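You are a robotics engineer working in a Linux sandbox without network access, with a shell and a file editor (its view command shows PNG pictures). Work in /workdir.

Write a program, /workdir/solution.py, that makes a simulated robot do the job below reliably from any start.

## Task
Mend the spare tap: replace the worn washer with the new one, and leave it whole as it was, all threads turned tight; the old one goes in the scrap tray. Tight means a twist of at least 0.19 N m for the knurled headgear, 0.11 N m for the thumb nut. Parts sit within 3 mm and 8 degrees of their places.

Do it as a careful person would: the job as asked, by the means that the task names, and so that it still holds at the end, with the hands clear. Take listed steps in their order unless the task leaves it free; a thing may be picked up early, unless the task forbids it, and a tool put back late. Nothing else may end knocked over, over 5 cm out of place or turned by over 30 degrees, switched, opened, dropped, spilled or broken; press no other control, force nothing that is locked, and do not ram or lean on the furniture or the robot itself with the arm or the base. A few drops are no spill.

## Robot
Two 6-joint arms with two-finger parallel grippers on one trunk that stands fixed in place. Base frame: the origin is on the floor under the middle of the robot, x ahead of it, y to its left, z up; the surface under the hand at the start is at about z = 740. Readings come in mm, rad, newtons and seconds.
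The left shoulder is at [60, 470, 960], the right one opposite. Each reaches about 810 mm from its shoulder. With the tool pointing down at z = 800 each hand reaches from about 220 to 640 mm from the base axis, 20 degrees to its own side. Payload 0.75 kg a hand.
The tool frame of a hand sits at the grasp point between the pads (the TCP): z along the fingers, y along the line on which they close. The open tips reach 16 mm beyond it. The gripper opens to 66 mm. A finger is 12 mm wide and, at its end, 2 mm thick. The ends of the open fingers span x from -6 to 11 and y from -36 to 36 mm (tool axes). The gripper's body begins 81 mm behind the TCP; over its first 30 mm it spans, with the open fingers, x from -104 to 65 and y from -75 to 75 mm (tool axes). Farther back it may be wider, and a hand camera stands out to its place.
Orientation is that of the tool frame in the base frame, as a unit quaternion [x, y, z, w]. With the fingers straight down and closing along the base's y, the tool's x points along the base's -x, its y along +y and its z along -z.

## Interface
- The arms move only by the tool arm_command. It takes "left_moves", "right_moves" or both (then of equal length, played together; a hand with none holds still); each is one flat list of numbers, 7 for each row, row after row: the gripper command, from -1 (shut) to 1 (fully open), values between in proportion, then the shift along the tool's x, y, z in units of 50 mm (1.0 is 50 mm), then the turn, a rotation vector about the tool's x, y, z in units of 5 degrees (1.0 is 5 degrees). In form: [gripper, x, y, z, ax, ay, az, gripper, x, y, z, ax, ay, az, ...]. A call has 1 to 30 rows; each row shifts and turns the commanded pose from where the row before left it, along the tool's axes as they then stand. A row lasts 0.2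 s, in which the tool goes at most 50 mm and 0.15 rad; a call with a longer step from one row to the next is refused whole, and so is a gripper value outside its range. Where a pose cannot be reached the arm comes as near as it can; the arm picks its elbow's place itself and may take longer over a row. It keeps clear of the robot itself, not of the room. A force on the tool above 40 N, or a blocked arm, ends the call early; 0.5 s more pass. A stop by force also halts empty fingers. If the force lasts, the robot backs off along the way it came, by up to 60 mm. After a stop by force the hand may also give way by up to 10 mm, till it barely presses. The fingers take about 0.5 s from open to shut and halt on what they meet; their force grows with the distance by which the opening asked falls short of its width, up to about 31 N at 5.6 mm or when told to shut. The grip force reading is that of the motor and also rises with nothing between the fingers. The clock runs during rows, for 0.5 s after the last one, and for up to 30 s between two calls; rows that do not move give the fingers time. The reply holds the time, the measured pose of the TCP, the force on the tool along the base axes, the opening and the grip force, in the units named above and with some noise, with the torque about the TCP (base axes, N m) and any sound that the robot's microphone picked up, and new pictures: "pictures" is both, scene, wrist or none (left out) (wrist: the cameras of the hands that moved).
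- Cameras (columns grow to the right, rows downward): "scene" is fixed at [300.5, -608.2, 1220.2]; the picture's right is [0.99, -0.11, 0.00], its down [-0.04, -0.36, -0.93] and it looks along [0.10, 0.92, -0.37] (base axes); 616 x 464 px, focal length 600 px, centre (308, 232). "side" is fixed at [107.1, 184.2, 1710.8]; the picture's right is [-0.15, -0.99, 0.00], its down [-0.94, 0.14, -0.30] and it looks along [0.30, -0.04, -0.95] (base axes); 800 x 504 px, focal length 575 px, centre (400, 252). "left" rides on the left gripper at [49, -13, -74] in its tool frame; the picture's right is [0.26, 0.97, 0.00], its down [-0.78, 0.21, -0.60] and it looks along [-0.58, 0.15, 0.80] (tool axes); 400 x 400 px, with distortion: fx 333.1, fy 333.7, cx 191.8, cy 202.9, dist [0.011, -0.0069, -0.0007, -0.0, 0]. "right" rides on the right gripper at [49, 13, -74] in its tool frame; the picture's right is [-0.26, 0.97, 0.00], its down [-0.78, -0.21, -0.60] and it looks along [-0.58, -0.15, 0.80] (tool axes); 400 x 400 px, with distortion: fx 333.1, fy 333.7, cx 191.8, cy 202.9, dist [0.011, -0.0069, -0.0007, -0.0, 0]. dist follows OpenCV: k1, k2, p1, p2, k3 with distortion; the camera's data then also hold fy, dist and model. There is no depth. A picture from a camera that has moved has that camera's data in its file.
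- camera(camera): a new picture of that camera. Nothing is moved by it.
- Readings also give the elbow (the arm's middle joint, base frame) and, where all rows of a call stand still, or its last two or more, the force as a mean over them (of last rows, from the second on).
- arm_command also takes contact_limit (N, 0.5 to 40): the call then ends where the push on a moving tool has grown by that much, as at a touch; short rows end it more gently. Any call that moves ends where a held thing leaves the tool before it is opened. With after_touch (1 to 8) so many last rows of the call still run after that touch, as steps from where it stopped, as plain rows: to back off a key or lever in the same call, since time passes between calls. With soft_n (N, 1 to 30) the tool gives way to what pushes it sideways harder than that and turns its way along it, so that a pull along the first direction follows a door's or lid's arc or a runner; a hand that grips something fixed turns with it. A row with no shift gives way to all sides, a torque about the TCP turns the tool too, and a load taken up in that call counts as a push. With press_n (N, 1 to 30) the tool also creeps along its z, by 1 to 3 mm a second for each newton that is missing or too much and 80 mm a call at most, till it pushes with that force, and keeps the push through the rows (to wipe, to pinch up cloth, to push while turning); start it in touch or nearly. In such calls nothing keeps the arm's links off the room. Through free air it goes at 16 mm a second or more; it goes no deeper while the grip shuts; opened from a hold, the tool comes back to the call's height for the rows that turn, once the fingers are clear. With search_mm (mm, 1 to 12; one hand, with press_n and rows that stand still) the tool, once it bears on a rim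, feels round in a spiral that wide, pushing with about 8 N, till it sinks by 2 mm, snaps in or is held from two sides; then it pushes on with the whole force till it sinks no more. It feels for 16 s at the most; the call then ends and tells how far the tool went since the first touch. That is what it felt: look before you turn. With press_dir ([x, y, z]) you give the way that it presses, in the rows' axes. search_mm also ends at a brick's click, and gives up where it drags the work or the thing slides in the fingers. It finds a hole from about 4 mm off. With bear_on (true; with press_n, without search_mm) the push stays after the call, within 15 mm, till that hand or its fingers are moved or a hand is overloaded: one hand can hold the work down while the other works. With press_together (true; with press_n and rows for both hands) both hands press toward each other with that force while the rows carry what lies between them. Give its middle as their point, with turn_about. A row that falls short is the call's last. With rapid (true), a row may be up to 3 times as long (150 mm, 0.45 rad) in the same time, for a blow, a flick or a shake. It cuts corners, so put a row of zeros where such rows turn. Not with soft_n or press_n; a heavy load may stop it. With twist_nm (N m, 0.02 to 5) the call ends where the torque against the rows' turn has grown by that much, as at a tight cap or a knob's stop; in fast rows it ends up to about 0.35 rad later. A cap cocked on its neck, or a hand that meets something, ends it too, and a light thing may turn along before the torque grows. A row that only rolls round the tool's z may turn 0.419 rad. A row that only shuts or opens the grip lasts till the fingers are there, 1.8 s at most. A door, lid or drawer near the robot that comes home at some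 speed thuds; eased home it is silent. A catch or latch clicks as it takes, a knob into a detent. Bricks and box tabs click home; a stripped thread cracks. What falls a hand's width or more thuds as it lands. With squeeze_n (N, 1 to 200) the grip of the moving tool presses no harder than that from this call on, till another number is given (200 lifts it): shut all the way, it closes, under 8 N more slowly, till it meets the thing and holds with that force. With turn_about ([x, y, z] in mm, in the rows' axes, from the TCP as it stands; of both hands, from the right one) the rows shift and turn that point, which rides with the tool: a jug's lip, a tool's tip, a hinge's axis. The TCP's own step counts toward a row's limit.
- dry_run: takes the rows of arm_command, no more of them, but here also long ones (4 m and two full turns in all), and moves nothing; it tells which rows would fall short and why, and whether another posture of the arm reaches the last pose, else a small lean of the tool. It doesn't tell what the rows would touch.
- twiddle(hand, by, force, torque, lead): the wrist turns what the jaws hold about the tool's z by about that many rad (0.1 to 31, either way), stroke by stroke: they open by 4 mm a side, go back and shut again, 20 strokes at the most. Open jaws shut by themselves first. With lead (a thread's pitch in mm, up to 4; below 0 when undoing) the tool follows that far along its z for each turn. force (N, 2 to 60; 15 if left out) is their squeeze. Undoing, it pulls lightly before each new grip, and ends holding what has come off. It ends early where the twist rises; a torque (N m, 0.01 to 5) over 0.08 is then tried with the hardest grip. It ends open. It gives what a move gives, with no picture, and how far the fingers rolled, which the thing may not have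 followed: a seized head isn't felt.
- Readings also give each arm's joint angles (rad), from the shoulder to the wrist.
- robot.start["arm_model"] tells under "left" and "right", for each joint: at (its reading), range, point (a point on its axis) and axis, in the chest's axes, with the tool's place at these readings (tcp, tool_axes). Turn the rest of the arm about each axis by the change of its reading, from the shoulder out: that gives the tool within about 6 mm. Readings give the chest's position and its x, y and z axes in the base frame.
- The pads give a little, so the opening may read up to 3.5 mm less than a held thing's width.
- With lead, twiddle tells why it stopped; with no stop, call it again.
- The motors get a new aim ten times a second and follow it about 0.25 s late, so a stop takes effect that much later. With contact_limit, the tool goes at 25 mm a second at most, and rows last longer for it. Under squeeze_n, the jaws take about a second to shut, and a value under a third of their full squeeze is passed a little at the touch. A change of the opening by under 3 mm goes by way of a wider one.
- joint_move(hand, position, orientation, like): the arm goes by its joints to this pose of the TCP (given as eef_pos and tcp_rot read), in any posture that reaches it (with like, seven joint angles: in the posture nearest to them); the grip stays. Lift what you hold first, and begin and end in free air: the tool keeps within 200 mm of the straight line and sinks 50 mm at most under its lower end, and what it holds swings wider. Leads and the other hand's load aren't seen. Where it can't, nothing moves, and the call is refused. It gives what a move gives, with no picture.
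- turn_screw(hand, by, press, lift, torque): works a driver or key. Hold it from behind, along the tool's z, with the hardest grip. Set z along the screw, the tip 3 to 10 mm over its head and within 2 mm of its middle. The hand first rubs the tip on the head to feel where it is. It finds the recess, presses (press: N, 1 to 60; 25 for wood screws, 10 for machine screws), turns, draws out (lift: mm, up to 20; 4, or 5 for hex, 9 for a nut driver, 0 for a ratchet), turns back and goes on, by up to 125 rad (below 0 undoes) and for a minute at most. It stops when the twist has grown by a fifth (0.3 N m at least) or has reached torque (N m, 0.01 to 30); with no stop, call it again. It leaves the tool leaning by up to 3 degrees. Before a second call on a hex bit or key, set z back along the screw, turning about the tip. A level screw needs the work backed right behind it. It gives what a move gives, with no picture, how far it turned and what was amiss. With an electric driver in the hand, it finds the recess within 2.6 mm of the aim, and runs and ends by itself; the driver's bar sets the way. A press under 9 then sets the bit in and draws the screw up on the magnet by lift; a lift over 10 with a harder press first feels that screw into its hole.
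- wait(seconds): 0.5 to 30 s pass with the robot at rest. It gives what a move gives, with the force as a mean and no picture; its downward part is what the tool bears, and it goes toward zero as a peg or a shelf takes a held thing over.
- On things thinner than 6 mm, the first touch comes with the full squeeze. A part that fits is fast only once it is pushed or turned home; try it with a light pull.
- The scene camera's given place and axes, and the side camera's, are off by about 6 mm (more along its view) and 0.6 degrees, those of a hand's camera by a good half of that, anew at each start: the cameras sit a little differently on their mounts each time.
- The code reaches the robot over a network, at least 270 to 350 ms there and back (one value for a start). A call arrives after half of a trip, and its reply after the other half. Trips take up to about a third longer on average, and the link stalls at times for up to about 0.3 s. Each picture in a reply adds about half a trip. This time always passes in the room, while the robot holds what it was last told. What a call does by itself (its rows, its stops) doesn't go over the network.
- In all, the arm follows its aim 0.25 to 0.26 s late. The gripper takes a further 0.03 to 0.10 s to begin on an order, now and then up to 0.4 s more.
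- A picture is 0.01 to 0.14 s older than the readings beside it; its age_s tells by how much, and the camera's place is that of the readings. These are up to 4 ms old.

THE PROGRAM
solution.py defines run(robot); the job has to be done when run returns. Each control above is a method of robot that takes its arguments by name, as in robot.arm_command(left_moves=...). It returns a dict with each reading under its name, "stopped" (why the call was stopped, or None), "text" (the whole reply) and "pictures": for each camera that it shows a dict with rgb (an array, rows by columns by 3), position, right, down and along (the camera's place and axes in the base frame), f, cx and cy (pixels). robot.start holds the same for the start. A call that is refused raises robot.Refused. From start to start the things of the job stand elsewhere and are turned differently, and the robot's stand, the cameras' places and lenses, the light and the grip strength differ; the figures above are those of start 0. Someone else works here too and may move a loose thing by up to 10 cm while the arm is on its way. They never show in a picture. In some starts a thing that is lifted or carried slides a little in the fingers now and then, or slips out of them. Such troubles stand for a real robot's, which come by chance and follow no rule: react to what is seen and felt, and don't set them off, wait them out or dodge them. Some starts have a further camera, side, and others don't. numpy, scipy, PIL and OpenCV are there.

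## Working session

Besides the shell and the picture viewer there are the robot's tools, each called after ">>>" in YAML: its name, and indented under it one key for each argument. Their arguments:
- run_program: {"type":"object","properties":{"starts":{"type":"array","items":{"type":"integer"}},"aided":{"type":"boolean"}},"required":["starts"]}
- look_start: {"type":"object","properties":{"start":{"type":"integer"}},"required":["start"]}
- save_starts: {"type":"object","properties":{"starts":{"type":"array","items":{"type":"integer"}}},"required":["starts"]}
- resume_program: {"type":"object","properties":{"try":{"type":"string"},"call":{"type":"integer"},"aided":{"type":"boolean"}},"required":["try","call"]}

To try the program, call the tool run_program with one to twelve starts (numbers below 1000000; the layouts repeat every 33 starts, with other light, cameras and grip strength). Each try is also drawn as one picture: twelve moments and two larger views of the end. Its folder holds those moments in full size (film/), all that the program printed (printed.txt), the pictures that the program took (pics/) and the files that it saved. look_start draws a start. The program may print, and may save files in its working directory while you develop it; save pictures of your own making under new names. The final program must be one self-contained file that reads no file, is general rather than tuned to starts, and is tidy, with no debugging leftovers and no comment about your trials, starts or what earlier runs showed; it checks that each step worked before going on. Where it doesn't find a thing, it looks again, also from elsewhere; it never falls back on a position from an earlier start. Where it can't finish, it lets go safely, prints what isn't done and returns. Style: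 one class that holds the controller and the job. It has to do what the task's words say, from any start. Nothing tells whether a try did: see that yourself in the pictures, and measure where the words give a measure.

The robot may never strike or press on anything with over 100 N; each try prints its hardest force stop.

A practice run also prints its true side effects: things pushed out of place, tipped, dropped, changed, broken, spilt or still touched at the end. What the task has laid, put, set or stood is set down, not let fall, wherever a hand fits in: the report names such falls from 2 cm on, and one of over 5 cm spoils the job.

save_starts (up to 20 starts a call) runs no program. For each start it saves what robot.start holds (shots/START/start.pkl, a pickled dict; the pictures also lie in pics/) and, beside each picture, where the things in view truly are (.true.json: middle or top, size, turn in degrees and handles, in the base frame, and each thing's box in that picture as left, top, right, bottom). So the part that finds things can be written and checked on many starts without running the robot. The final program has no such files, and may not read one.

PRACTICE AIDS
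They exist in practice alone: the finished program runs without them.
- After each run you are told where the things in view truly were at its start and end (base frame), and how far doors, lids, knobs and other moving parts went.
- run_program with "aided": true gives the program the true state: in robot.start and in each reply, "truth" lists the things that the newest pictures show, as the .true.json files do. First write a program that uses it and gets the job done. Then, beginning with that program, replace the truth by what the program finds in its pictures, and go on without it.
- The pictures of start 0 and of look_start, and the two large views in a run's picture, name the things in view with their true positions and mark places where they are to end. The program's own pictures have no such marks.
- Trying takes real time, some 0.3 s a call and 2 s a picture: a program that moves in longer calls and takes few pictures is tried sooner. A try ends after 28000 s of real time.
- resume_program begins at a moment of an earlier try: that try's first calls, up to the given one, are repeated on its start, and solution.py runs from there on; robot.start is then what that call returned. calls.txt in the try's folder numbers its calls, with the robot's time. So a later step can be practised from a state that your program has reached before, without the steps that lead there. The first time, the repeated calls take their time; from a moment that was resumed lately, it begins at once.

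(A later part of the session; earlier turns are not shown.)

```bash
cd /workdir; sed -n 1,520p dev/job.py
```

```text
from see import *


def hand_points(opening):
    """Points on the underside of the open fingers, the gripper's body and its camera, in the tool's frame."""
    fingers = [block((-2 - 0.34 * back, 9 + 0.24 * back), np.outer((-1, 1), (opening / 2, opening / 2 + 3 + 0.42 * back)).ravel(),
                     (FINGERTIP - back,)) for back in range(0, 91, 10)]
    body = block(np.linspace(-104, 65, 12), np.linspace(-75, 75, 11), (-81,))
    return np.vstack(fingers + [body, block((40, 60, 80), (-35, -13, 10), (-68,))])


class TapMender:
    def __init__(self, robot):
        self.robot = robot
        self.arms = {side: self.read_arm(side, model) for side, model in robot.start["arm_model"].items()}
        self.arm = self.arms["left"]
        self.take_in(robot.start)
        for arm in self.arms.values():
            arm.aim = arm.joints.copy()
        self.tap_guess = np.eye(4)
        self.tap_sights, self.finger_sights, self.survey = [], [], []
        self.mounted = ["worn washer", "headgear", "bell", "handle", "nut"]
        self.places = {}
        self.held, self.in_hand = None, None
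        self.handle_yaw = 0.0
        self.cells = block(np.arange(100, 800, 5.0), np.arange(-400, 550, 5.0), (BENCH,)).reshape(190, 140, 3)

    # ---- kinematics

    def read_arm(self, side, model):
        chest = frame(self.robot.start["chest position"], square(self.robot.start["chest axes"]))
        axes = np.array(model["axis"])[MOVING] @ chest[:3, :3].T
        return SimpleNamespace(
            side=side, at=np.array(model["at"])[MOVING], limits=np.array(model["range"])[MOVING],
            points=carry(chest, np.array(model["point"])[MOVING]), axes=axes / np.linalg.norm(axes, axis=1, keepdims=True),
            tool=chest @ frame(model["tcp"], square(model["tool_axes"])), grip=1.0, sag=SAG.copy(), stick=STICK.copy(),
            errors=np.zeros(15))

    def forward(self, joints, arm=None):
        """The tool's pose and Jacobian at these joint angles."""
        arm = arm or self.arm
        pose, axes, points = np.eye(4), [], []
        for axis, point, angle in zip(arm.axes, arm.points, joints - arm.at):
            axes.append(pose[:3, :3] @ axis)
            points.append(carry(pose, point))
            spin = turn(axis * angle)
            pose = pose @ frame(point - spin @ point, spin)
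        pose = pose @ arm.tool
        return pose, np.vstack([np.cross(axes, pose[:3, 3] - points).T, np.transpose(axes)])

    def inverse(self, pose, seed, arm=None):
        joints = np.array(seed, float)
        for _ in range(50):
            reached, jacobian = self.forward(joints, arm)
            step = np.linalg.lstsq(jacobian, gap(pose, reached), rcond=None)[0]
            joints += step * min(1, 0.3 / (abs(step).max() + 1e-12))
            if abs(step).max() < 1e-6:
                joints[5] = wrap(joints[5])
                return joints
        return None

    def true_tool(self, joints, errors):
        """errors: five joint offsets, the bench's height, the camera's mount (six), the tap's x, y and yaw."""
        return raised(self.forward(joints + np.r_[0, errors[:5]])[0], errors[5])

    def tool(self):
        return self.true_tool(self.arm.joints, self.arm.errors)

    def tap(self, errors=None):
        errors = self.arm.errors if errors is None else errors
        return nudged(self.tap_guess, np.r_[errors[12:14], 0, 0, 0, errors[14]])

    def on_axis(self, height):
        return self.tap()[:3, 3] + UP * height

    def bearing(self, point):
        return np.arctan2(*(point - self.arm.points[1])[1::-1])

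    def joints_for(self, pose):
        """The joint readings that put the tool at a pose, or None if it is out of reach."""
        arm = self.arm
        offsets, bearing = np.r_[0, arm.errors[:5]], self.bearing(pose[:3, 3])
        seed = np.r_[-bearing, 0.5, 1.3, 0, 1.3, wrap(yaw_of(pose) - bearing)]
        joints = self.inverse(raised(pose, -arm.errors[5]), seed)
        if joints is None or (joints - offsets < arm.limits[:, 0] + 0.03).any() or (joints - offsets > arm.limits[:, 1] - 0.03).any():
            return None
        return joints - offsets

    # ---- motion

    def call(self, name, **arguments):
        reply = getattr(self.robot, name)(**arguments)
        if "left_eef_pos" in reply:
            self.take_in(reply)
        return reply

    def take_in(self, reply):
        self.now = reply
        for side, arm in self.arms.items():
            pose = frame(reply[side + "_eef_pos"], Rotation.from_quat(reply[side + "_tcp_rot"]).as_matrix())
            read = np.array(reply[side + "_joint angles"])[MOVING]
            solved = self.inverse(pose, read, arm)
            arm.joints = read if solved is None or abs(solved - read).max() > 0.02 else solved
            arm.width, arm.torque = reply[side + "_width"], reply[side + "_torque"][2]

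    def rows_to(self, aim, speed=240):
        """Rows that lead the commanded pose along a straight line to that of these joint angles."""
        start = self.arm.aim
        first, last = self.forward(start)[0], self.forward(aim)[0]
        way = last[:3, 3] - first[:3, 3]
        count = int(np.ceil(max(np.linalg.norm(way) / (speed * 0.2), abs(aim - start).sum() / 0.14, 1e-6)))
        rows, here = [], first
        for share in np.arange(1, count + 1) / count:
            there = frame(first[:3, 3] + way * share, self.forward(start + (aim - start) * share)[0][:3, :3])
            step = np.linalg.inv(here) @ there
            rows.append(np.r_[self.arm.grip, step[:3, 3] / 50, np.degrees(turn_of(step[:3, :3])) / 5])
            here = there
        self.arm.aim = aim
        return rows

    def still(self, count):
        return [np.r_[self.arm.grip, np.zeros(6)]] * count

    def play(self, rows, **options):
        """Runs rows; False if they were cut short."""
        arm = self.arm
        for first in range(0, len(rows), 30):
            reply = self.call("arm_command", **{arm.side + "_moves": np.ravel(rows[first:first + 30]).tolist()}, **options)
            cut = bool(reply["stopped"]) or any("out of reach" in key for key in reply)
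            if cut:
                arm.aim = arm.joints + arm.sag
            if self.held and arm.width < 0.5 * PARTS[self.held].width:
                raise Setback(f"the {self.held} slipped from the fingers")
            if cut:
                return False
        return True

    def drive(self, joints, speed=240, free=True):
        """Pushes each joint through its friction to its goal and then takes the push off, so that it stays there.
        In free air, what is left of the way teaches the joints' sag and friction."""
        arm = self.arm
        change = joints - arm.joints
        way = np.clip(change / 0.001, -1, 1)
        push = way * arm.stick * np.where(abs(change) > 0.02, SLIDE / STICK, 1)
        rows = self.rows_to(arm.joints + arm.sag + push) + self.rows_to(joints + arm.sag + push, speed)
        if not self.play(rows + self.still(2) + self.rows_to(joints + arm.sag)):
            return False
        if free:
            left = np.clip(joints - arm.joints, -0.01, 0.01)
            arm.sag += 0.35 * left
            arm.stick = np.clip(arm.stick + 0.1 * left * way, 0.6 * STICK, 1.5 * STICK)
        return True

    def move(self, pose, speed=240, free=True):
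        joints = self.joints_for(pose)
        if joints is None:
            raise Setback("a place is out of reach")
        if not self.drive(joints, speed, free):
            raise Setback("the arm was stopped on its way")

    def miss(self, pose):
        """How far the foot of what is held (or else the fingertips) is from where a tool pose wants it."""
        point = frame(self.in_hand[:3, 3] if self.held else UP * 10)
        return gap(pose @ point, self.tool() @ point)

    def trim(self, pose, free=True):
        """Makes a small move with the shoulder and the wrist alone, at the price of a slight lean."""
        miss, tool = self.miss(pose), self.tool()
        lever = tool[:3, :3] @ (self.in_hand[:3, 3] if self.held else UP * 10)
        jacobian = self.forward(self.arm.joints + np.r_[0, self.arm.errors[:5]])[1]
        jacobian[:3] += np.cross(jacobian[3:].T, lever).T
        change = np.zeros(6)
        change[FINE] = np.linalg.solve(jacobian[[0, 1, 2, 5]][:, FINE], miss[[0, 1, 2, 5]] * [1, 1, abs(miss[2]) > 0.8, 1])
        if not self.drive(self.arm.joints + change, 30, free):
            raise Setback("the arm was stopped on its way")

    def settle(self, pose, across=0.6, along=1.5, tries=5):
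        for _ in range(tries):
            miss = self.miss(pose)
            if np.linalg.norm(miss[:3]) > 8.5 or np.hypot(*miss[3:5]) > 0.022:
                self.move(pose, 100)
            elif np.hypot(*miss[:2]) > across or abs(miss[2]) > along or abs(miss[5]) > 0.025:
                self.trim(pose)
            else:
                return

    def sink(self, pose):
        """Goes down to a pose; False if something holds the hand up."""
        if self.miss(pose)[2] < -9:
            self.move(pose, 40, free=False)
        for _ in range(2):
            if self.miss(pose)[2] < -1.5:
                self.trim(pose, free=False)
        return self.miss(pose)[2] > -2.5

    def clear_height(self):
        """The height of the TCP at which the fingers and their load pass over the tap and the loose parts."""
        top = max([85] + [PARTS[name].seat + height_of(name) for name in self.mounted])
        return top + 12 + max(FINGERTIP, self.in_hand[2, 3] if self.held else 0)

    def travel(self, pose):
        """Goes up, across and down to a pose."""
        here, height = self.tool(), max(self.clear_height(), pose[2, 3] - BENCH)
        if apart(here[:3, 3], pose[:3, 3]) > 12 or abs(gap(pose, here)[3:]).max() > 0.2:
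            if here[2, 3] < BENCH + self.clear_height() - 4:
                self.move(at_height(here, self.clear_height()))
            if pose[2, 3] < BENCH + height - 1:
                self.move(at_height(pose, height))
        self.move(pose)

        self.arm.grip = float(np.clip(2 * opening / OPEN - 1, -1, 1))
        if opening:
            self.held = None
        self.play(self.still(2))

    def roll(self, angle, **options):
        """Rolls the tool about its own axis, anticlockwise from above; False if it was stopped."""
        count = int(np.ceil(abs(angle) / 0.41))
        self.arm.aim = self.arm.aim + np.r_[np.zeros(5), angle]
        return self.play([np.r_[self.arm.grip, np.zeros(5), -np.degrees(angle / count) / 5]] * count + self.still(1), **options)

    # ---- looking

    def look(self):
        arm = self.arm
        view = make_view(self.call("camera", camera=arm.side)["pictures"][arm.side])
        view.joints, view.width = arm.joints.copy(), arm.width
        view.mount = np.linalg.inv(self.forward(view.joints)[0]) @ view.given
        return self.placed(view)

    def placed(self, view):
        """Sets a view's camera pose by the newest calibration."""
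        view.camera = nudged(view.mount, self.arm.errors[6:12])
        view.pose = self.true_tool(view.joints, self.arm.errors) @ view.camera
        view.blocked = finger_depths(view, view.camera, view.width)
        return view

    def look_down(self, reach, bearing, height):
        """A picture of the bench from a place given by its distance and bearing from the shoulder."""
        out, slope = np.array([np.cos(bearing), np.sin(bearing), 0]), 0.21
        along, right = out * np.sin(slope) - UP * np.cos(slope), np.cross(UP, out)
        camera = frame(self.arm.points[1] + reach * out, np.c_[right, np.cross(along, right), along])
        self.travel(at_height(camera, height) @ np.linalg.inv(self.camera_mount))
        self.survey.append(self.look())
        return self.survey[-1]

    def spot(self, view, name):
        """The best sighting of a loose thing on the bench in one picture."""
        screen(view, self.tap_shape(), self.tap())
        for other, pose in self.places.items():
            if other not in (name, "tray") and likeness(view, np.linalg.inv(pose) @ view.pose, SHAPES[other]) > 0.7:
                screen(view, SHAPES[other], pose)
        sightings = locate(view, SHAPES[name], rests(name))
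        return sightings[0] if sightings else SimpleNamespace(pose=None, score=0.0)

    def search(self, name):
        """Looks over the whole bench for a loose thing."""
        best = SimpleNamespace(pose=None, score=0.0)
        for reach, height in ((390, 400), (300, 330), (470, 300)):
            for bearing in self.bearing(self.tap()[:3, 3]) + np.array([0, -0.28, 0.28, 0.56, -0.56]):
                best = max(best, self.spot(self.look_down(reach, bearing, height), name), key=lambda sighting: sighting.score)
                if best.score > 0.8:
                    break
            if best.score > 0.6:
                self.places[name] = best.pose
                return
        raise Setback(f"the {name} is nowhere to be seen")

    def tap_shape(self):
        stack = [(None, points + UP * PARTS[name].seat) for name in self.mounted for _, points in SHAPES[name]]
        return SHAPES["body"] + stack

    # ---- getting one's bearings

    def calibrate(self):
        """Finds the errors of the joint readings and the camera's mount, and the tap's pose, from all sights so far."""
        doubt = np.r_[np.radians([1, 1, 3.5, 3.5, 3.5]), 8, 4, 4, 4, np.radians([0.3] * 3), 60, 60, 0.3]

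        def residuals(x):
            errors = x * doubt
            to_tap = np.linalg.inv(self.tap(errors))
            return np.concatenate(
                [x] + [weight @ gap(to_tap @ self.true_tool(view.joints, errors) @ nudged(view.mount, errors[6:12]), pose)
                       for view, pose, weight in self.tap_sights]
                + [weight @ gap(nudged(view.mount, errors[6:12]), pose) for view, pose, weight in self.finger_sights])
        result = least_squares(residuals, least_squares(residuals, self.arm.errors / doubt, max_nfev=10).x,
                               loss="soft_l1", f_scale=2, max_nfev=20)
        self.arm.errors = result.x * doubt
        return np.sqrt(np.mean(result.fun ** 2))

    def sight_tap(self, view, tap, doubt, reaches):
        """Fits the camera's pose to the base plate of a tap at about this pose."""
        fit = fit_pose(view, np.linalg.inv(tap) @ view.pose, doubt * np.r_[1, 1, 1, 0.004, 0.004, 0.004], plate_edges, reaches)
        if fit and fit.count > 40 and fit.share > 0.75:
            return (view, *weighed(view, fit, np.r_[0.3, 0.3, 0.3, np.radians([0.06] * 3)]))

    def sight_fingers(self, view):
        reaches = (8, 3, 2) if self.finger_sights else (35, 20, 8, 3, 2)
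        fit = fit_pose(view, view.camera, np.r_[4, 4, 4, np.radians([0.3] * 3)], finger_edges, reaches)
        if fit and fit.count > 30 and fit.share > 0.7:
            return (view, *weighed(view, fit, np.r_[0.3, 0.3, 0.3, np.radians([0.5] * 3)]))

    def find_tap(self):
        """Looks over the bench until the tap shows, and calibrates roughly on it."""
        for reach, height in ((390, 400), (460, 380), (320, 440)):
            for bearing in np.radians([-20, -34, -48, -62, -76]):
                view = self.look_down(reach, bearing, height)
                for seen in locate(view, SHAPES["tap"], rests("tap"))[:2]:
                    sight = self.sight_tap(view, seen.pose, 30, (8, 5, 3, 2))
                    if sight and likeness(view, sight[1], SHAPES["tap"]) > 0.55:
                        self.tap_guess = upright(seen.pose[:3, 3], yaw_of(seen.pose))
                        self.tap_sights.append(sight)
            if self.tap_sights:
                return self.calibrate()
        raise Setback("the tap is nowhere to be seen")

    def study_tap(self, yaw, back, height):
        """Takes one calibration picture of the tap's base plate and of the fingers."""
        self.travel(self.tap() @ downward(UP * height, np.radians(yaw)) @ frame([back, 0, 0]))
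        view = self.look()
        reaches = (20, 10, 5, 3, 2) if len(self.tap_sights) < 5 else (10, 5, 3, 2)
        self.tap_sights += filter(None, [self.sight_tap(view, self.tap(), reaches[0] / 2, reaches)])
        self.finger_sights += filter(None, [self.sight_fingers(view)])
        self.calibrate()
        return view

    def get_bearings(self):
        self.arm = self.arms["right"]
        self.move(downward(self.arm.points[1] + [190, 70, 140], 0.3))
        self.arm = self.arms["left"]
        self.camera_mount = self.look().mount
        self.tap_sights, self.finger_sights, self.survey, self.arm.errors = [], [], [], np.zeros(15)
        self.find_tap()
        views = self.survey + [self.study_tap(*pose) for pose in (
            (-20, 40, 250), (0, 30, 215), (0, 90, 185), (0, 70, 260), (60, 20, 220), (-60, 70, 200), (-120, 20, 220),
            (-90, 110, 185), (-170, 10, 200), (-45, 0, 195))]
        self.tap_sights = list(filter(None, [self.sight_tap(self.placed(view), self.tap(), 3, (5, 3, 2)) for view in views]))
        if len(self.tap_sights) < 8 or not self.finger_sights or self.calibrate() > 2:
            raise Setback("the pictures of the tap do not agree")
        for name in ("tray", "new washer"):
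            best = max((self.spot(self.placed(view), name) for view in self.survey), key=lambda sighting: sighting.score)
            if best.score > 0.7:
                self.places[name] = best.pose
            else:
                self.search(name)

    # ---- room on the bench

    def heights(self, without):
        """A map of how high things may stand on the bench: 0 where bare wood was seen."""
        wood, paper = np.zeros((2,) + self.cells.shape[:2], bool)
        for view in self.survey:
            pixels = project(view, self.cells)
            seen = inside(view, pixels)
            wood |= seen & (sample(view.maps["wood"], pixels) > 0.5) & np.isinf(sample(view.blocked, pixels, 0))
            paper |= seen & (sample(view.maps["pale"] * (1 - view.maps["dark"]), pixels) > 0.5)
        sheet = ndimage.binary_opening(ndimage.binary_closing(paper & ~wood, iterations=2), iterations=5)
        heights = np.where(wood, 0, 50) + sheet * np.minimum(14 * ndimage.distance_transform_edt(sheet), 250)
        heights[self.cells[..., 0] < 210] = 100
        things = [(self.tap_shape(), self.tap())] + [(SHAPES[name], pose) for name, pose in self.places.items() if name != without]
        if without in self.places:
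            heights[apart(self.cells, self.places[without][:3, 3]) < radius_of(without) + 12] = 0
        for shape, pose in things:
            for _, points in shape:
                points = carry(pose, points)
                hull = cv2.convexHull(np.rint((points[:, :2] - self.cells[0, 0, :2]) / 5).astype(np.int32))
                heights = np.maximum(heights, cv2.fillConvexPoly(np.zeros(wood.shape), hull, points[:, 2].max() - BENCH))
        return heights

    def roomiest(self, choices, heights, opening):
        """Of some (cost, tool pose) choices, the cheapest that is well within reach and touches nothing."""
        points, heights = hand_points(opening), ndimage.maximum_filter(heights, 3)
        ranked = []
        for cost, pose in choices:
            hand = carry(pose, points)
            below = sample(heights, (hand[:, :2] - self.cells[0, 0, :2]) / 5, 0)
            depth = np.where(below > 0, below + 8 + BENCH - hand[:, 2], 0).clip(0)
            ranked.append((cost + 2 * depth.max() + 0.1 * depth.sum(), pose))
        for cost, pose in sorted(ranked, key=lambda choice: choice[0]):
            bearing = self.bearing(pose[:3, 3])
            farther = frame([30 * np.cos(bearing), 30 * np.sin(bearing), 0]) @ at_height(pose, self.clear_height())
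            if self.joints_for(farther) is not None and self.joints_for(pose) is not None:
                return cost, pose
        raise Setback("a place is out of reach")

    def rolls(self, point):
        """The yaws that the tool can take at a point, each with its cost."""
        return [(3 * abs(roll), self.bearing(point) + roll) for roll in np.radians(np.arange(-150, 151, 15))]

    def free_place(self, name):
        """The tool pose that stands the held part on a bare piece of bench near the tap."""
        heights = self.heights(name)
        room = 5 * ndimage.distance_transform_edt(heights == 0) - radius_of(name)
        reach = apart(self.cells, self.arm.points[1])
        costs = 0.15 * apart(self.cells, self.tap()[:3, 3]) + (45 - room).clip(0) + (reach - 540).clip(0) + (300 - reach).clip(0)
        costs[room < 15] = np.inf
        options = []
        for _ in range(6):
            cell = np.unravel_index(costs.argmin(), costs.shape)
            if np.isfinite(costs[cell]):
                choices = [(costs[cell] + cost, self.carrying(self.cells[cell], yaw)) for cost, yaw in self.rolls(self.cells[cell])]
                options.append(self.roomiest(choices, heights, PARTS[name].opening))
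            costs[apart(self.cells, self.cells[cell]) < 30] = np.inf
        if not options:
            raise Setback("there is no room on the bench")
        return min(options, key=lambda option: option[0])[1]

    # ---- handling

    @staticmethod
    def gripping(name, place, yaw, lean=0.0):
        """The tool pose that grips a part whose foot is at a place."""
        size = PARTS[name]
        return downward(place + UP * (size.hold - 10), yaw) @ frame(axes=turn([0, -lean, 0])) @ frame([-size.ahead, 0, -10])

    def carrying(self, place, yaw):
        """The tool pose that stands the held part at a place."""
        tool = np.linalg.inv(self.in_hand)
        return upright(place, yaw - yaw_of(tool)) @ tool

    def close_on(self, name, pose):
        self.set_grip(0)
        if abs(self.arm.width - PARTS[name].width) > 4:
            self.set_grip(PARTS[name].opening)
            raise Setback(f"the fingers missed the {name}")
        self.held, self.in_hand = name, np.linalg.inv(self.tool()) @ pose

    def has_slid(self, view):
        """True if the held part shows elsewhere in the fingers than it should; its new pose is then taken over."""
        shape, twist = SHAPES[self.held], 0.08 if self.held == "handle" else 1e-5
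        same = fit_shape(view, shape, self.in_hand, np.r_[0.3, 0.3, 0.3, 1e-5, 1e-5, twist / 4], view.camera, (3, 2))
        moved = fit_shape(view, shape, self.in_hand, np.r_[3, 0.5, 4, 0.015, 0.06, twist], view.camera, (14, 8, 4, 2))
        ends = UP * np.array([[0], [height_of(self.held) / 2]])
        before, after = (project(view, carry(pose, ends), view.camera) for pose in (self.in_hand, moved.pose))
        self.note = (same.score, moved.score, np.linalg.norm(after - before, axis=1), moved.pose[:3, 3] - self.in_hand[:3, 3])
        if max(same.score, moved.score) < 0.3:
            raise Setback(f"the {self.held} is not seen in the fingers")
        if np.linalg.norm(after - before, axis=1).max() < 4 or moved.score < same.score + 0.04:
            return False
        self.in_hand = moved.pose
        return True

    def best_grasp(self, name):
        pose = self.places[name]
        place, choices = pose[:3, 3], []
        for cost, yaw in self.rolls(place):
            if name == "handle":
                yaw += wrap(yaw_of(pose) + np.pi / 4 - yaw, np.pi / 2)
            leans = (0, 10, 20, 30, -10, -20) if "washer" in name else (0, 10)
            choices += [(cost + abs(lean) * (0.5 if "washer" in name else 4), self.gripping(name, place, yaw, np.radians(lean)))
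                        for lean in leans]
        return self.roomiest(choices, self.heights(name), PARTS[name].opening)[1]

    def fetch(self, name):
        """Picks a part up from the bench, looking for it anew on the way down."""
        self.set_grip(OPEN)
        for _ in range(5):
            if name not in self.places:
                self.search(name)
            expected, grasp = self.places[name], self.best_grasp(name)
            self.travel(raised(grasp, 65) @ frame([15, 0, 0]))
            seen = self.spot(self.look(), name)
            if seen.score < 0.6:
                del self.places[name]
                continue
            self.places[name] = seen.pose
            if abs(gap(seen.pose, expected)[:2]).max() < 10 and (name != "handle" or abs(wrap(gap(seen.pose, expected)[5], np.pi / 2)) < 0.3):
                break
        else:
            raise Setback(f"the {name} is not where it was seen")
        if name != "handle":
            seen.pose = upright(seen.pose[:3, 3], yaw_of(expected))
        relative = np.linalg.inv(upright(expected[:3, 3], yaw_of(seen.pose) - wrap(yaw_of(seen.pose) - yaw_of(expected), np.pi / 2))) @ grasp
        self.set_grip(PARTS[name].opening)
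        self.settle(raised(seen.pose @ relative, height_of(name) + FINGERTIP + 6 - PARTS[name].hold), 1.5, 3, 3)
        self.move(seen.pose @ relative, 80)
        view = self.look()
        doubt = np.r_[3, 3, 1e-3, 1e-5, 1e-5, 0.1 if name == "handle" else 1e-5]
        seen = fit_shape(view, SHAPES[name], seen.pose, doubt, view.pose, (12, 6, 3, 2))
        if seen.score < 0.5:
            raise Setback(f"the {name} is not between the fingers")
        self.settle(seen.pose @ relative, 0.8, 1.5, 4)
        self.close_on(name, seen.pose)
        view = self.look()
        self.in_hand = np.linalg.inv(self.tool()) @ fit_shape(view, SHAPES[name], seen.pose, doubt / 2, view.pose, (5, 3, 2)).pose
        del self.places[name]
        self.move(raised(self.tool(), 25), 80)
        self.has_slid(self.look())

    def stand(self, pose):
        """Lowers the held part to a tool pose at which it stands, and lets go of it."""
        name = self.held
        place, yaw = (pose @ self.in_hand)[:3, 3], yaw_of(pose)
        self.travel(raised(pose, 30))
        self.has_slid(self.look())
        pose = self.carrying(place, yaw)
        self.move(raised(pose, 4), 80, free=False)
        if self.miss(pose)[2] < -9:
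            raise Setback(f"something is in the way of the {name}")
        self.trim(raised(pose, -0.5), free=False)
        self.places[name] = self.tool() @ self.in_hand
        self.places[name] = upright(np.r_[self.places[name][:2, 3], place[2]], yaw_of(self.places[name]))
        self.set_grip(PARTS[name].opening)
        self.move(raised(self.tool(), 20), 80)
        self.move(at_height(self.tool(), self.clear_height()))

    def scrap(self):
        """Stands the worn washer in the scrap tray and sees that it is there."""
        for _ in range(4):
            if "tray" not in self.places:
                self.search("tray")
            expected = self.places["tray"][:3, 3]
            choices = [(cost, self.carrying(expected + UP * 4, yaw)) for cost, yaw in self.rolls(expected)]
            pose = self.roomiest(choices, self.heights("tray"), PARTS["worn washer"].opening)[1]
            self.travel(at_height(pose, 175) @ frame([45, 0, 0]))
            view = self.look()
            screen(view, SHAPES["worn washer"], self.tool() @ self.in_hand)
            seen = self.spot(view, "tray")
            if seen.score < 0.6:
```

```bash
cd /workdir; sed -n 520,740p dev/job.py; cat dev/dbg2.py; cat tools/lg.sh tools/vw.py
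```

```text
            if seen.score < 0.6:
                del self.places["tray"]
                continue
            self.places["tray"] = seen.pose
            if apart(seen.pose[:3, 3], expected) < 12:
                return self.stand(pose)
        raise Setback("the tray is not where it was seen")

    # ---- work on the tap

    def facing(self, roll=0.0):
        return self.bearing(self.tap()[:3, 3]) + roll

    def inspect(self, name):
        """Looks at a part on the tap from above; returns its sighting."""
        size, shape = PARTS[name], SHAPES["spindle" if name == "headgear" else name]
        self.travel(downward(self.on_axis(self.clear_height()), self.facing(-0.5)) @ frame([12, 0, 0]))
        view = self.look()
        doubt = np.r_[0.4, 0.4, 4, 1e-5, 1e-5, 0.15 if name == "handle" else 1e-5]
        starts = [upright(self.on_axis(size.seat + rise), yaw_of(rest)) for rise in (0, 6, 12) for rest in rests(name)]
        start = max(starts, key=lambda pose: likeness(view, np.linalg.inv(pose) @ view.pose, shape))
        seen = fit_shape(view, shape, start, doubt, view.pose, (8, 4, 2))
        seen.rise = seen.pose[2, 3] - BENCH - size.seat
        return seen

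    def square_yaw(self):
        """The turn of the spindle's square on the tap, from three sides."""
        angles, scores = np.radians(np.arange(0, 90, 1.5)), 0
        for roll in (-1.1, -0.5, 0.1):
            self.travel(downward(self.on_axis(168), self.facing(roll)))
            view = self.look()
            scores += square_scores(view, frame(-self.on_axis(PARTS["headgear"].seat)) @ view.pose, angles)
        return angles[scores.argmax()]

    def reach_for(self, name, foot, yaw):
        """Comes down on a part of the tap with open fingers."""
        grasp = self.gripping(name, self.on_axis(foot), yaw)
        self.set_grip(PARTS[name].opening)
        self.travel(at_height(grasp, self.clear_height()))
        self.settle(raised(grasp, 20), 1.2, 3, 3)
        self.move(grasp, 80)
        self.settle(grasp, 0.8, 1.5, 4)

    def regrip(self, name, foot, roll):
        """Lets go of a threaded part, rolls the wrist back and takes hold again."""
        self.set_grip(PARTS[name].opening)
        self.roll(roll - self.arm.joints[5])
        grasp = self.gripping(name, self.on_axis(foot), self.facing(roll))
        self.settle(downward(grasp[:3, 3], yaw_of(self.tool())), 1.0, 1.8, 3)
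        self.close_on(name, upright(self.on_axis(foot), yaw_of(self.tool())))

    def comes_up(self):
        """Pulls lightly; True if the held part follows."""
        before, sag = self.tool(), self.arm.sag.copy()
        for _ in range(3):
            self.arm.sag[1] -= 0.004
            self.trim(raised(before, 6), free=False)
            if self.tool()[2, 3] > before[2, 3] + 3.5:
                return True
        self.arm.sag = sag
        self.drive(self.arm.joints.copy(), free=False)
        return False

    def unscrew(self, name, rise):
        size, thread = PARTS[name], PARTS[name].thread
        self.reach_for(name, size.seat + rise, self.facing(-STROKE / 2))
        for _ in range(2 * int(thread.length / thread.pitch * 2 * np.pi / STROKE) + 4):
            self.regrip(name, size.seat + min(rise, thread.length), -STROKE / 2)
            if rise >= thread.length and self.comes_up():
                return
            self.roll(STROKE)
            rise += thread.pitch * STROKE / (2 * np.pi)
        raise Setback(f"the {name} does not come undone")

    def take_from_tap(self, name):
        size, seen = PARTS[name], self.inspect(name)
        if seen.score < 0.3:
            raise Setback(f"the {name} is not seen on the tap")
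        if size.thread:
            self.unscrew(name, seen.rise if seen.rise > 1.5 else 0)
        else:
            yaw = self.facing()
            if name == "handle":
                self.handle_yaw = yaw_of(seen.pose)
                yaw += wrap(self.handle_yaw + np.pi / 4 - yaw, np.pi / 2)
            self.reach_for(name, size.seat, yaw)
            self.close_on(name, upright(self.on_axis(size.seat), yaw_of(seen.pose)))
        self.mounted.remove(name)
        self.draw_out()
        self.has_slid(self.look())

    def draw_out(self):
        """Lifts the held part straight up until it is clear of the tap."""
        yaw, foot = yaw_of(self.tool()), (self.tool() @ self.in_hand)[2, 3] - BENCH
        top = PARTS[self.held].gates[0] + 5
        for height in np.linspace(foot, top, int(max(top - foot, 0) / 14) + 2)[1:]:
            pose = self.carrying(self.on_axis(height), yaw)
            self.move(pose, 50)
            if np.hypot(*self.miss(pose)[:2]) > 2:
                self.trim(pose)
            if self.miss(pose)[2] > 7:
                raise Setback(f"the {self.held} sticks")
        self.move(at_height(self.tool(), self.clear_height()), 100)

    def thread_on(self, yaw, offset):
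        """Lowers the held part through each of its gates on to the tap; False if it is held up."""
        size = PARTS[self.held]
        end = size.seat + (size.thread.length - 1 if size.thread else 0)
        for gate in size.gates:
            self.settle(self.carrying(self.on_axis(gate + 4) + offset, yaw))
            if not self.sink(self.carrying(self.on_axis(max(gate - 4, end)) + offset, yaw)):
                return False
        return self.sink(self.carrying(self.on_axis(end), yaw))

    def wrist_yaw(self, part_yaw, roll):
        """The tool's yaw near a roll at which the held part's cross or square has a given turn."""
        yaw = self.facing(roll)
        return yaw + wrap(part_yaw - yaw_of(self.carrying(np.zeros(3), yaw) @ self.in_hand), np.pi / 2)

    def offer(self, name):
        """Brings the held part on to the tap, feeling around if it does not go on at once."""
        size = PARTS[name]
        for offset in ((0, 0), (0, 0), (1, 0), (-1, 0), (0, 1), (0, -1), (2, 0), (-2, 0)):
            yaw = self.facing(STROKE / 2 - 0.8 * (name == "headgear") if size.thread else 0)
            self.travel(self.carrying(self.on_axis(size.gates[0] + 14), self.wrist_yaw(self.handle_yaw, 0) if name == "handle" else yaw))
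            view = self.look()
            self.has_slid(view)
            if name == "headgear":
                angles = np.radians(np.arange(0, 90, 1.5))
                scores = square_scores(view, np.linalg.inv(self.in_hand) @ view.camera, angles)
                self.in_hand = self.in_hand @ upright(np.zeros(3), angles[scores.argmax()])
                yaw = self.wrist_yaw(self.handle_yaw, STROKE / 2 - 0.8)
            if name == "handle":
                yaw = self.wrist_yaw(self.handle_yaw, 0)
            if self.thread_on(yaw, turn(UP * yaw) @ np.r_[offset, 0]) and (not size.thread or self.catches()):
                return
            self.draw_out()
        raise Setback(f"the {name} does not go on")

    def catches(self):
        """Starts the held part on its thread; True if a light pull no longer lifts it."""
        self.roll(-STROKE / 2 - self.arm.joints[5], twist_nm=0.15)
        return not self.comes_up()

    def tighten(self, name):
        """Turns on in small steps until the twist, less the wrist's own friction, is well above what is asked."""
        size = PARTS[name]
        self.set_grip(size.opening)
        self.roll(1.5 - self.arm.joints[5])
        idle = []
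        for _ in range(4):
            self.roll(-0.05)
            idle.append(self.arm.torque)
        self.regrip(name, size.seat, self.arm.joints[5] - 0.05)
        start, twists = self.tool()[:3, 3], [0]
        for _ in range(14):
            self.roll(-0.06)
            twists.append(self.arm.torque - np.mean(idle[1:]))
            if min(twists[-2:]) > 1.6 * size.thread.tight or apart(self.tool()[:3, 3], start) > 2:
                break
        return np.convolve(twists, [0.5, 0.5]).max() > 1.2 * size.thread.tight

    def screw_home(self, name, rise):
        size, thread = PARTS[name], PARTS[name].thread
        for _ in range(int(thread.length / thread.pitch * 2 * np.pi / STROKE) + 6):
            self.regrip(name, size.seat + max(rise, 0), STROKE / 2)
            free = self.roll(-STROKE, twist_nm=0.15)
            rise -= thread.pitch * (STROKE / 2 - self.arm.joints[5]) / (2 * np.pi)
            if (not free or rise < -thread.pitch) and self.tighten(name):
                return
        raise Setback(f"the {name} does not come tight")

    def put_on(self, name):
        size = PARTS[name]
        if name == "handle":
            self.handle_yaw = self.square_yaw()
        if self.held != name:
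            self.fetch(name)
        self.offer(name)
        self.mounted.append(name)
        if size.thread:
            self.screw_home(name, size.thread.length - 0.8 * size.thread.pitch)
        self.set_grip(size.opening)
        self.move(raised(self.tool(), 20), 60)
        seen = self.inspect(name)
        if name != "new washer" and (seen.score < 0.3 or abs(seen.rise) > 2.5):
            raise Setback(f"the {name} is not seated")

    def take_off(self, name):
        self.take_from_tap(name)
        if name == "worn washer":
            self.scrap()
        else:
            self.stand(self.free_place(name))

    def withdraw(self):
        if self.held:
            self.stand(self.free_place(self.held))
        self.move(at_height(self.tool(), max(self.clear_height(), self.tool()[2, 3] - BENCH)))
        self.set_grip(OPEN)
        self.travel(downward(self.arm.points[1] + [290, -150, 100], 0))

    def mend(self):
        steps = [("finding the tap", self.get_bearings)]
        steps += [(f"taking off the {name}", partial(self.take_off, name)) for name in reversed(self.mounted)]
        steps += [(f"fitting the {name}", partial(self.put_on, name)) for name in ["new washer"] + self.mounted[1:]]
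        while steps:
            try:
                steps[0][1]()
                steps.pop(0)
            except Setback as trouble:
                print(f"Stopped because {trouble}. Not done: {', '.join(title for title, _ in steps)}.")
                break
        self.withdraw()
        if not steps:
            print("The tap is mended.")


def run(robot):
    TapMender(robot).mend()
import sys, pickle, os, time, traceback, importlib
from job import *
import job, see
np.set_printoptions(precision=2, suppress=True, linewidth=220)
TN={'nut':'thumb nut','handle':'cross handle','bell':'bell cover','headgear':'knurled headgear','worn washer':'worn washer','new washer':'new washer','tray':'scrap tray'}
QUIET={'read_arm','forward','inverse','true_tool','tool','tap','on_axis','bearing','joints_for','call','take_in','rows_to','still','play','drive','miss','clear_height','placed','tap_shape','sight_tap','sight_fingers','look_down','calibrate','heights','roomiest','rolls','gripping','carrying','facing','wrist_yaw','look','move','trim','travel'}
def short(a,s=None):
    if isinstance(a,np.ndarray) and a.shape==(4,4):
        o=s.tap()[:3,3] if s is not None and hasattr(s,'tap_guess') else 0
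        return f"<{a[:3,3]-o} y{np.degrees(yaw_of(a)):.0f} l{np.degrees(a[:2,2])}>"
    if isinstance(a,SimpleNamespace):
        if hasattr(a,'smooth'): return f'view{getattr(a,"k","")}'
        return '{'+' '.join(f'{k}={short(v,s)}' for k,v in vars(a).items() if k not in('fit','edges','errors'))+'}'
    if isinstance(a,(float,np.floating)): return f'{a:.2f}'
    if isinstance(a,np.ndarray) and a.size>12: return f'arr{a.shape}'
    return str(a)[:90]
class Dev(TapMender):
    def __init__(s,robot,state=None):
        s.f=open('log.txt','w'); s.n=0; s.k=0; s.depth=0; s.t0=robot.start.get('truth'); s.tr=s.t0; s.true_tap=None
        for t in s.t0 or []:
            if t['name']=='bell cover': s.true_tap=np.r_[t['centre'][:2],740]
        if state:
            d=pickle.load(open(state,'rb')); s.__dict__.update(d); s.robot=robot; s.depth=0
            for v in s.survey: s.fill(v)
        else: super().__init__(robot)
        for fn in ('fit_shape',):
            def w(*a,_f=getattr(see,fn),**k):
                r=_f(*a,**k); s.last_fit=(a[1],r,a[4]); 
                if hasattr(a[0],'k'): s.overlay(a[0],a[1],r,a[4])
                return r
            setattr(job,fn,w)
    def fill(s,v):
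        v.smooth=v.smooth.astype(np.float32); v.maps=colour_maps(v.smooth); s.placed(v)
    def overlay(s,v,shape,r,camera):
        k=2; im=cv2.resize(v.smooth,None,fx=k,fy=k,interpolation=cv2.INTER_CUBIC).clip(0,255).astype(np.uint8); cam=np.linalg.inv(r.pose)@camera
        for h in draw(v,cam,shape)[1].values(): cv2.polylines(im,[np.rint(((project(v,h,cam)+.5)*k-.5)*16).astype(np.int32)],True,(0,255,255),1,cv2.LINE_AA,4)
        if r.fit:
            for p in r.fit.edges[:,3:5]: cv2.circle(im,tuple(np.rint((p+.5)*k-.5).astype(int)),1,(255,0,255),-1)
        cv2.putText(im,f'{v.k} {r.score:.2f}',(5,25),0,0.9,(255,255,255),2); cv2.imwrite(f'o{v.k:03d}.jpg',im[...,::-1])
    def say(s,*a): print(f'[{s.n} {s.now["clock"]:.0f}s]' if hasattr(s,'now') else '','  '*s.depth,*a,file=s.f,flush=True)
    def st(s):
        r=s.now; a=s.arm; sd=a.side
        return f"{short(s.tool(),s)} j5 {a.joints[5]:.2f} F{np.array(r.get(sd+'_mean force',r[sd+'_wrist_force']))} Mz {a.torque} w {a.width}"
    def call(s,name,**k):
        r=super().call(name,**k); s.n+=1
        if r.get('truth'): s.tr=r['truth']
        ex={a:b for a,b in r.items() if a not in ('text','pictures','truth','clock','taken','chest position','chest axes') and not a.startswith(('left_','right_')) and 'allow a turn' not in a and 'stops so' not in a and b is not None}
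        if ex: s.say('!!',name,ex)
        return r
    def drive(s,joints,*a,**k):
        A=s.arm; rec=dict(n=s.n,q0=A.joints.copy(),aim0=A.aim.copy(),sag0=A.sag.copy(),goal=joints.copy(),held=s.held,args=(a,k),side=A.side)
        r=super().drive(joints,*a,**k); rec.update(q1=A.joints.copy(),aim1=A.aim.copy(),sag1=A.sag.copy(),ok=r)
        with open('drives.pkl','ab') as f: pickle.dump(rec,f)
        return r
    def move(s,pose,*a,**k):
        super().move(pose,*a,**k); m=s.miss(pose); s.say('· move',m[:3],np.degrees(m[3:]),s.st())
    def trim(s,pose,*a,**k):
        r=super().trim(pose,*a,**k); m=s.miss(pose); s.say('· trim',m[:3],np.degrees(m[3:]),s.st()); return r
    def true_parts(s):
        if s.true_tap is None: return ''
        R=turn(UP*(s.bearing(s.tap()[:3,3])-s.bearing(s.true_tap)))[:2,:2]
        return ' | '.join(f"{n} {(R@(np.array(t['centre'][:2])-s.true_tap[:2])).round(1)} z{t['foot_top_z'][0]-740:.1f} y{t['yaw']} t{t['tilt']}" for n in TN for t in s.tr if t['name']==TN[n] and (n==s.held or n==getattr(s,'topic',None)))
    def look(s):
        v=super().look(); s.k+=1; v.k=s.k
        d={k:x for k,x in vars(v).items() if k not in('smooth','maps','blocked')}
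        d.update(smooth=v.smooth.astype(np.float16),tool=s.tool(),tap=s.tap(),tr=s.tr,true_tap=s.true_tap,held=s.held,in_hand=s.in_hand,places=dict(s.places),mounted=list(s.mounted))
        pickle.dump(d,open(f'v{s.k:03d}.pkl','wb')); s.say('· look',s.k,s.true_parts()); return v
    def mark(s,name):
        d={k:v for k,v in s.__dict__.items() if k not in('robot','f','last_fit','tap_sights','finger_sights')}
        d['now']={k:v for k,v in s.now.items() if k!='pictures'}
        d['survey']=[SimpleNamespace(**{k:(x.astype(np.float16) if k=='smooth' else x) for k,x in vars(v).items() if k not in('maps','blocked')}) for v in s.survey]
        pickle.dump(d,open(f'state_{s.n}.pkl','wb')); s.say('MARK',name,s.n)
def wrapped(name,f):
    def g(s,*a,**k):
        if name in('take_off','put_on','withdraw'): s.mark(f'{name} {a}')
        if a and isinstance(a[0],str) and a[0] in TN: s.topic=a[0]
        t=time.process_time(); s.say('>',name,*[short(x,s) for x in a],*[f'{q}={short(x,s)}' for q,x in k.items()]); s.depth+=1
        try:
            r=f(s,*a,**k)
        except Setback as e:
            s.depth-=1; s.say('X',name,e); raise
        s.depth-=1
        ex=''
        if name in('has_slid','close_on'):
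            ih=s.in_hand; ex=f"in_hand {ih[:3,3]} tilt {np.degrees(ih[:2,2])} part {short(s.tool()@ih,s)} w {s.arm.width} "+(' '.join(short(x) for x in s.note) if name=='has_slid' else '')
        if name in('study_tap','find_tap','get_bearings'): E=s.arm.errors; ex=f"rms {s.calibrate():.2f} {len(s.tap_sights)} {len(s.finger_sights)} {np.degrees(E[:5])} {E[5:9]} {np.degrees(E[9:12])} tap {s.tap()[:2,3]} {np.degrees(yaw_of(s.tap())):.1f}"
        if name in('roll','set_grip'): ex=s.st()
        if r is not None or ex: s.say('<',name,'' if r is None else short(r,s),ex)
        return r
    return g
for name,f in list(vars(TapMender).items()):
    if callable(f) and not isinstance(f,staticmethod) and not name.startswith('_') and name not in QUIET: setattr(Dev,name,wrapped(name,f))
def run(robot,state=None):
    e=Dev(robot,state)
    try: e.mend()
    except Exception: e.say(traceback.format_exc()); print(traceback.format_exc()[-600:])
    print('calls',e.n,'looks',e.k,'clock',e.now['clock'])
#!/bin/bash
# lg.sh run from_call to_call [extra exclude pattern]
awk -v a=$2 -v b=$3 '{n=substr($1,2)+0; if(n>=a&&n<=b)print}' runs/$1/log.txt | grep -vE "> (set_grip|settle|roll|close_on|has_slid|spot|comes_up|sink|free_place|best_grasp)|< set_grip|MARK${4:+|$4}" | sed -E 's/ +/ /g; s/\[ /[/g; s/ \]/]/g; s/ F\[/ F[/; s/ j5 / j/; s/^\[([0-9]+) [0-9]+s\]/\1/' | sed -E 's/ l\[[^]]*\]> j/> j/; s/\] \[[^]]*\] </] </; s/· //' | cut -c1-150
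import sys,pickle,glob; sys.path[:0]=['/workdir/dev','/workdir/tools']
import numpy as np, cv2
from types import SimpleNamespace
np.set_printoptions(precision=2,suppress=True,linewidth=200)
def load(f):
    v=SimpleNamespace(**pickle.load(open(f,'rb'))); v.rgb=v.rgb.astype(np.float32); v.smooth=cv2.GaussianBlur(v.rgb,(0,0),0.7); v.name=f; return v
def tr(v,name):
    for t in getattr(v,'tr',None) or []:
        if t['name']==name: return t
def tile(ims,cols,f='/workdir/tmp/a.png'):
    h=max(i.shape[0] for i in ims); w=max(i.shape[1] for i in ims); M=np.zeros((h*((len(ims)+cols-1)//cols),w*cols,3),np.uint8)
    for k,i in enumerate(ims): M[k//cols*h:k//cols*h+i.shape[0],k%cols*w:k%cols*w+i.shape[1]]=np.clip(i,0,255)
    cv2.imwrite(f,M[...,::-1])
def prep(f):
    import see
    v=load(glob.glob(f)[0] if '*' in f else f); v.maps=see.colour_maps(v.smooth)
    v.cam=np.linalg.inv(v.tool)@v.pose; v.blocked=see.finger_depths(v,v.cam,v.width); return v
def overlay(v,shape,pose,fit=None,k=1,im=None):
    import see
    im=cv2.resize(v.rgb,None,fx=k,fy=k,interpolation=cv2.INTER_CUBIC).clip(0,255).astype(np.uint8) if im is None else im
    if shape is not None:
      cam=np.linalg.inv(pose)@v.pose
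      for h in see.draw(v,cam,shape)[1].values():
        cv2.polylines(im,[np.rint(((see.project(v,h,cam)+.5)*k-.5)*16).astype(np.int32)],True,(0,255,255),1,cv2.LINE_AA,4)
    if fit is not None:
        for p in fit.edges[:,3:5]: cv2.circle(im,tuple(np.rint((p+.5)*k-.5).astype(int)),1,(255,0,255),-1)
    return im
def view(run,k):
    import see
    v=SimpleNamespace(**pickle.load(open(f'/workdir/runs/{run}/v{k:03d}.pkl','rb'))); v.smooth=v.smooth.astype(np.float32); v.rgb=v.smooth
    v.maps=see.colour_maps(v.smooth); v.blocked=see.finger_depths(v,v.camera,v.width); v.name=f'{run}/{k}'; return v
```

```bash
cd /workdir; for s in 5 6 11; do echo == $s; grep -n "MARK\|^.*X " runs/030_start$s/log.txt | cut -c1-120; done; 
```

```text
== 5
78:[33 77s]    MARK take_off ('nut',) 33
240:[103 236s]    MARK take_off ('handle',) 103
282:[124 278s]    MARK take_off ('bell',) 124
323:[144 320s]    MARK take_off ('headgear',) 144
429:[190 421s]    MARK take_off ('worn washer',) 190
474:[213 463s]    MARK put_on ('new washer',) 213
534:[244 520s]    MARK put_on ('headgear',) 244
800:[392 800s]      X offer the headgear does not go on
801:[392 800s]    X put_on the headgear does not go on
802:[392 800s]    MARK withdraw () 392
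== 6
78:[32 76s]    MARK take_off ('nut',) 32
230:[92 222s]    MARK take_off ('handle',) 92
272:[113 265s]    MARK take_off ('bell',) 113
319:[139 321s]    MARK take_off ('headgear',) 139
428:[189 432s]    MARK take_off ('worn washer',) 189
471:[210 473s]    MARK put_on ('new washer',) 210
529:[239 522s]    MARK put_on ('headgear',) 239
768:[373 778s]      X offer the headgear does not go on
769:[373 778s]    X put_on the headgear does not go on
770:[373 778s]    MARK withdraw () 373
== 11
78:[33 80s]    MARK take_off ('nut',) 33
226:[89 218s]    MARK take_off ('handle',) 89
270:[112 266s]    MARK take_off ('bell',) 112
313:[134 313s]    MARK take_off ('headgear',) 134
420:[181 418s]    MARK take_off ('worn washer',) 181
467:[206 467s]    MARK put_on ('new washer',) 206
527:[239 535s]    MARK put_on ('headgear',) 239
753:[361 772s]      X offer the headgear does not go on
754:[361 772s]    X put_on the headgear does not go on
755:[361 772s]    MARK withdraw () 361
```

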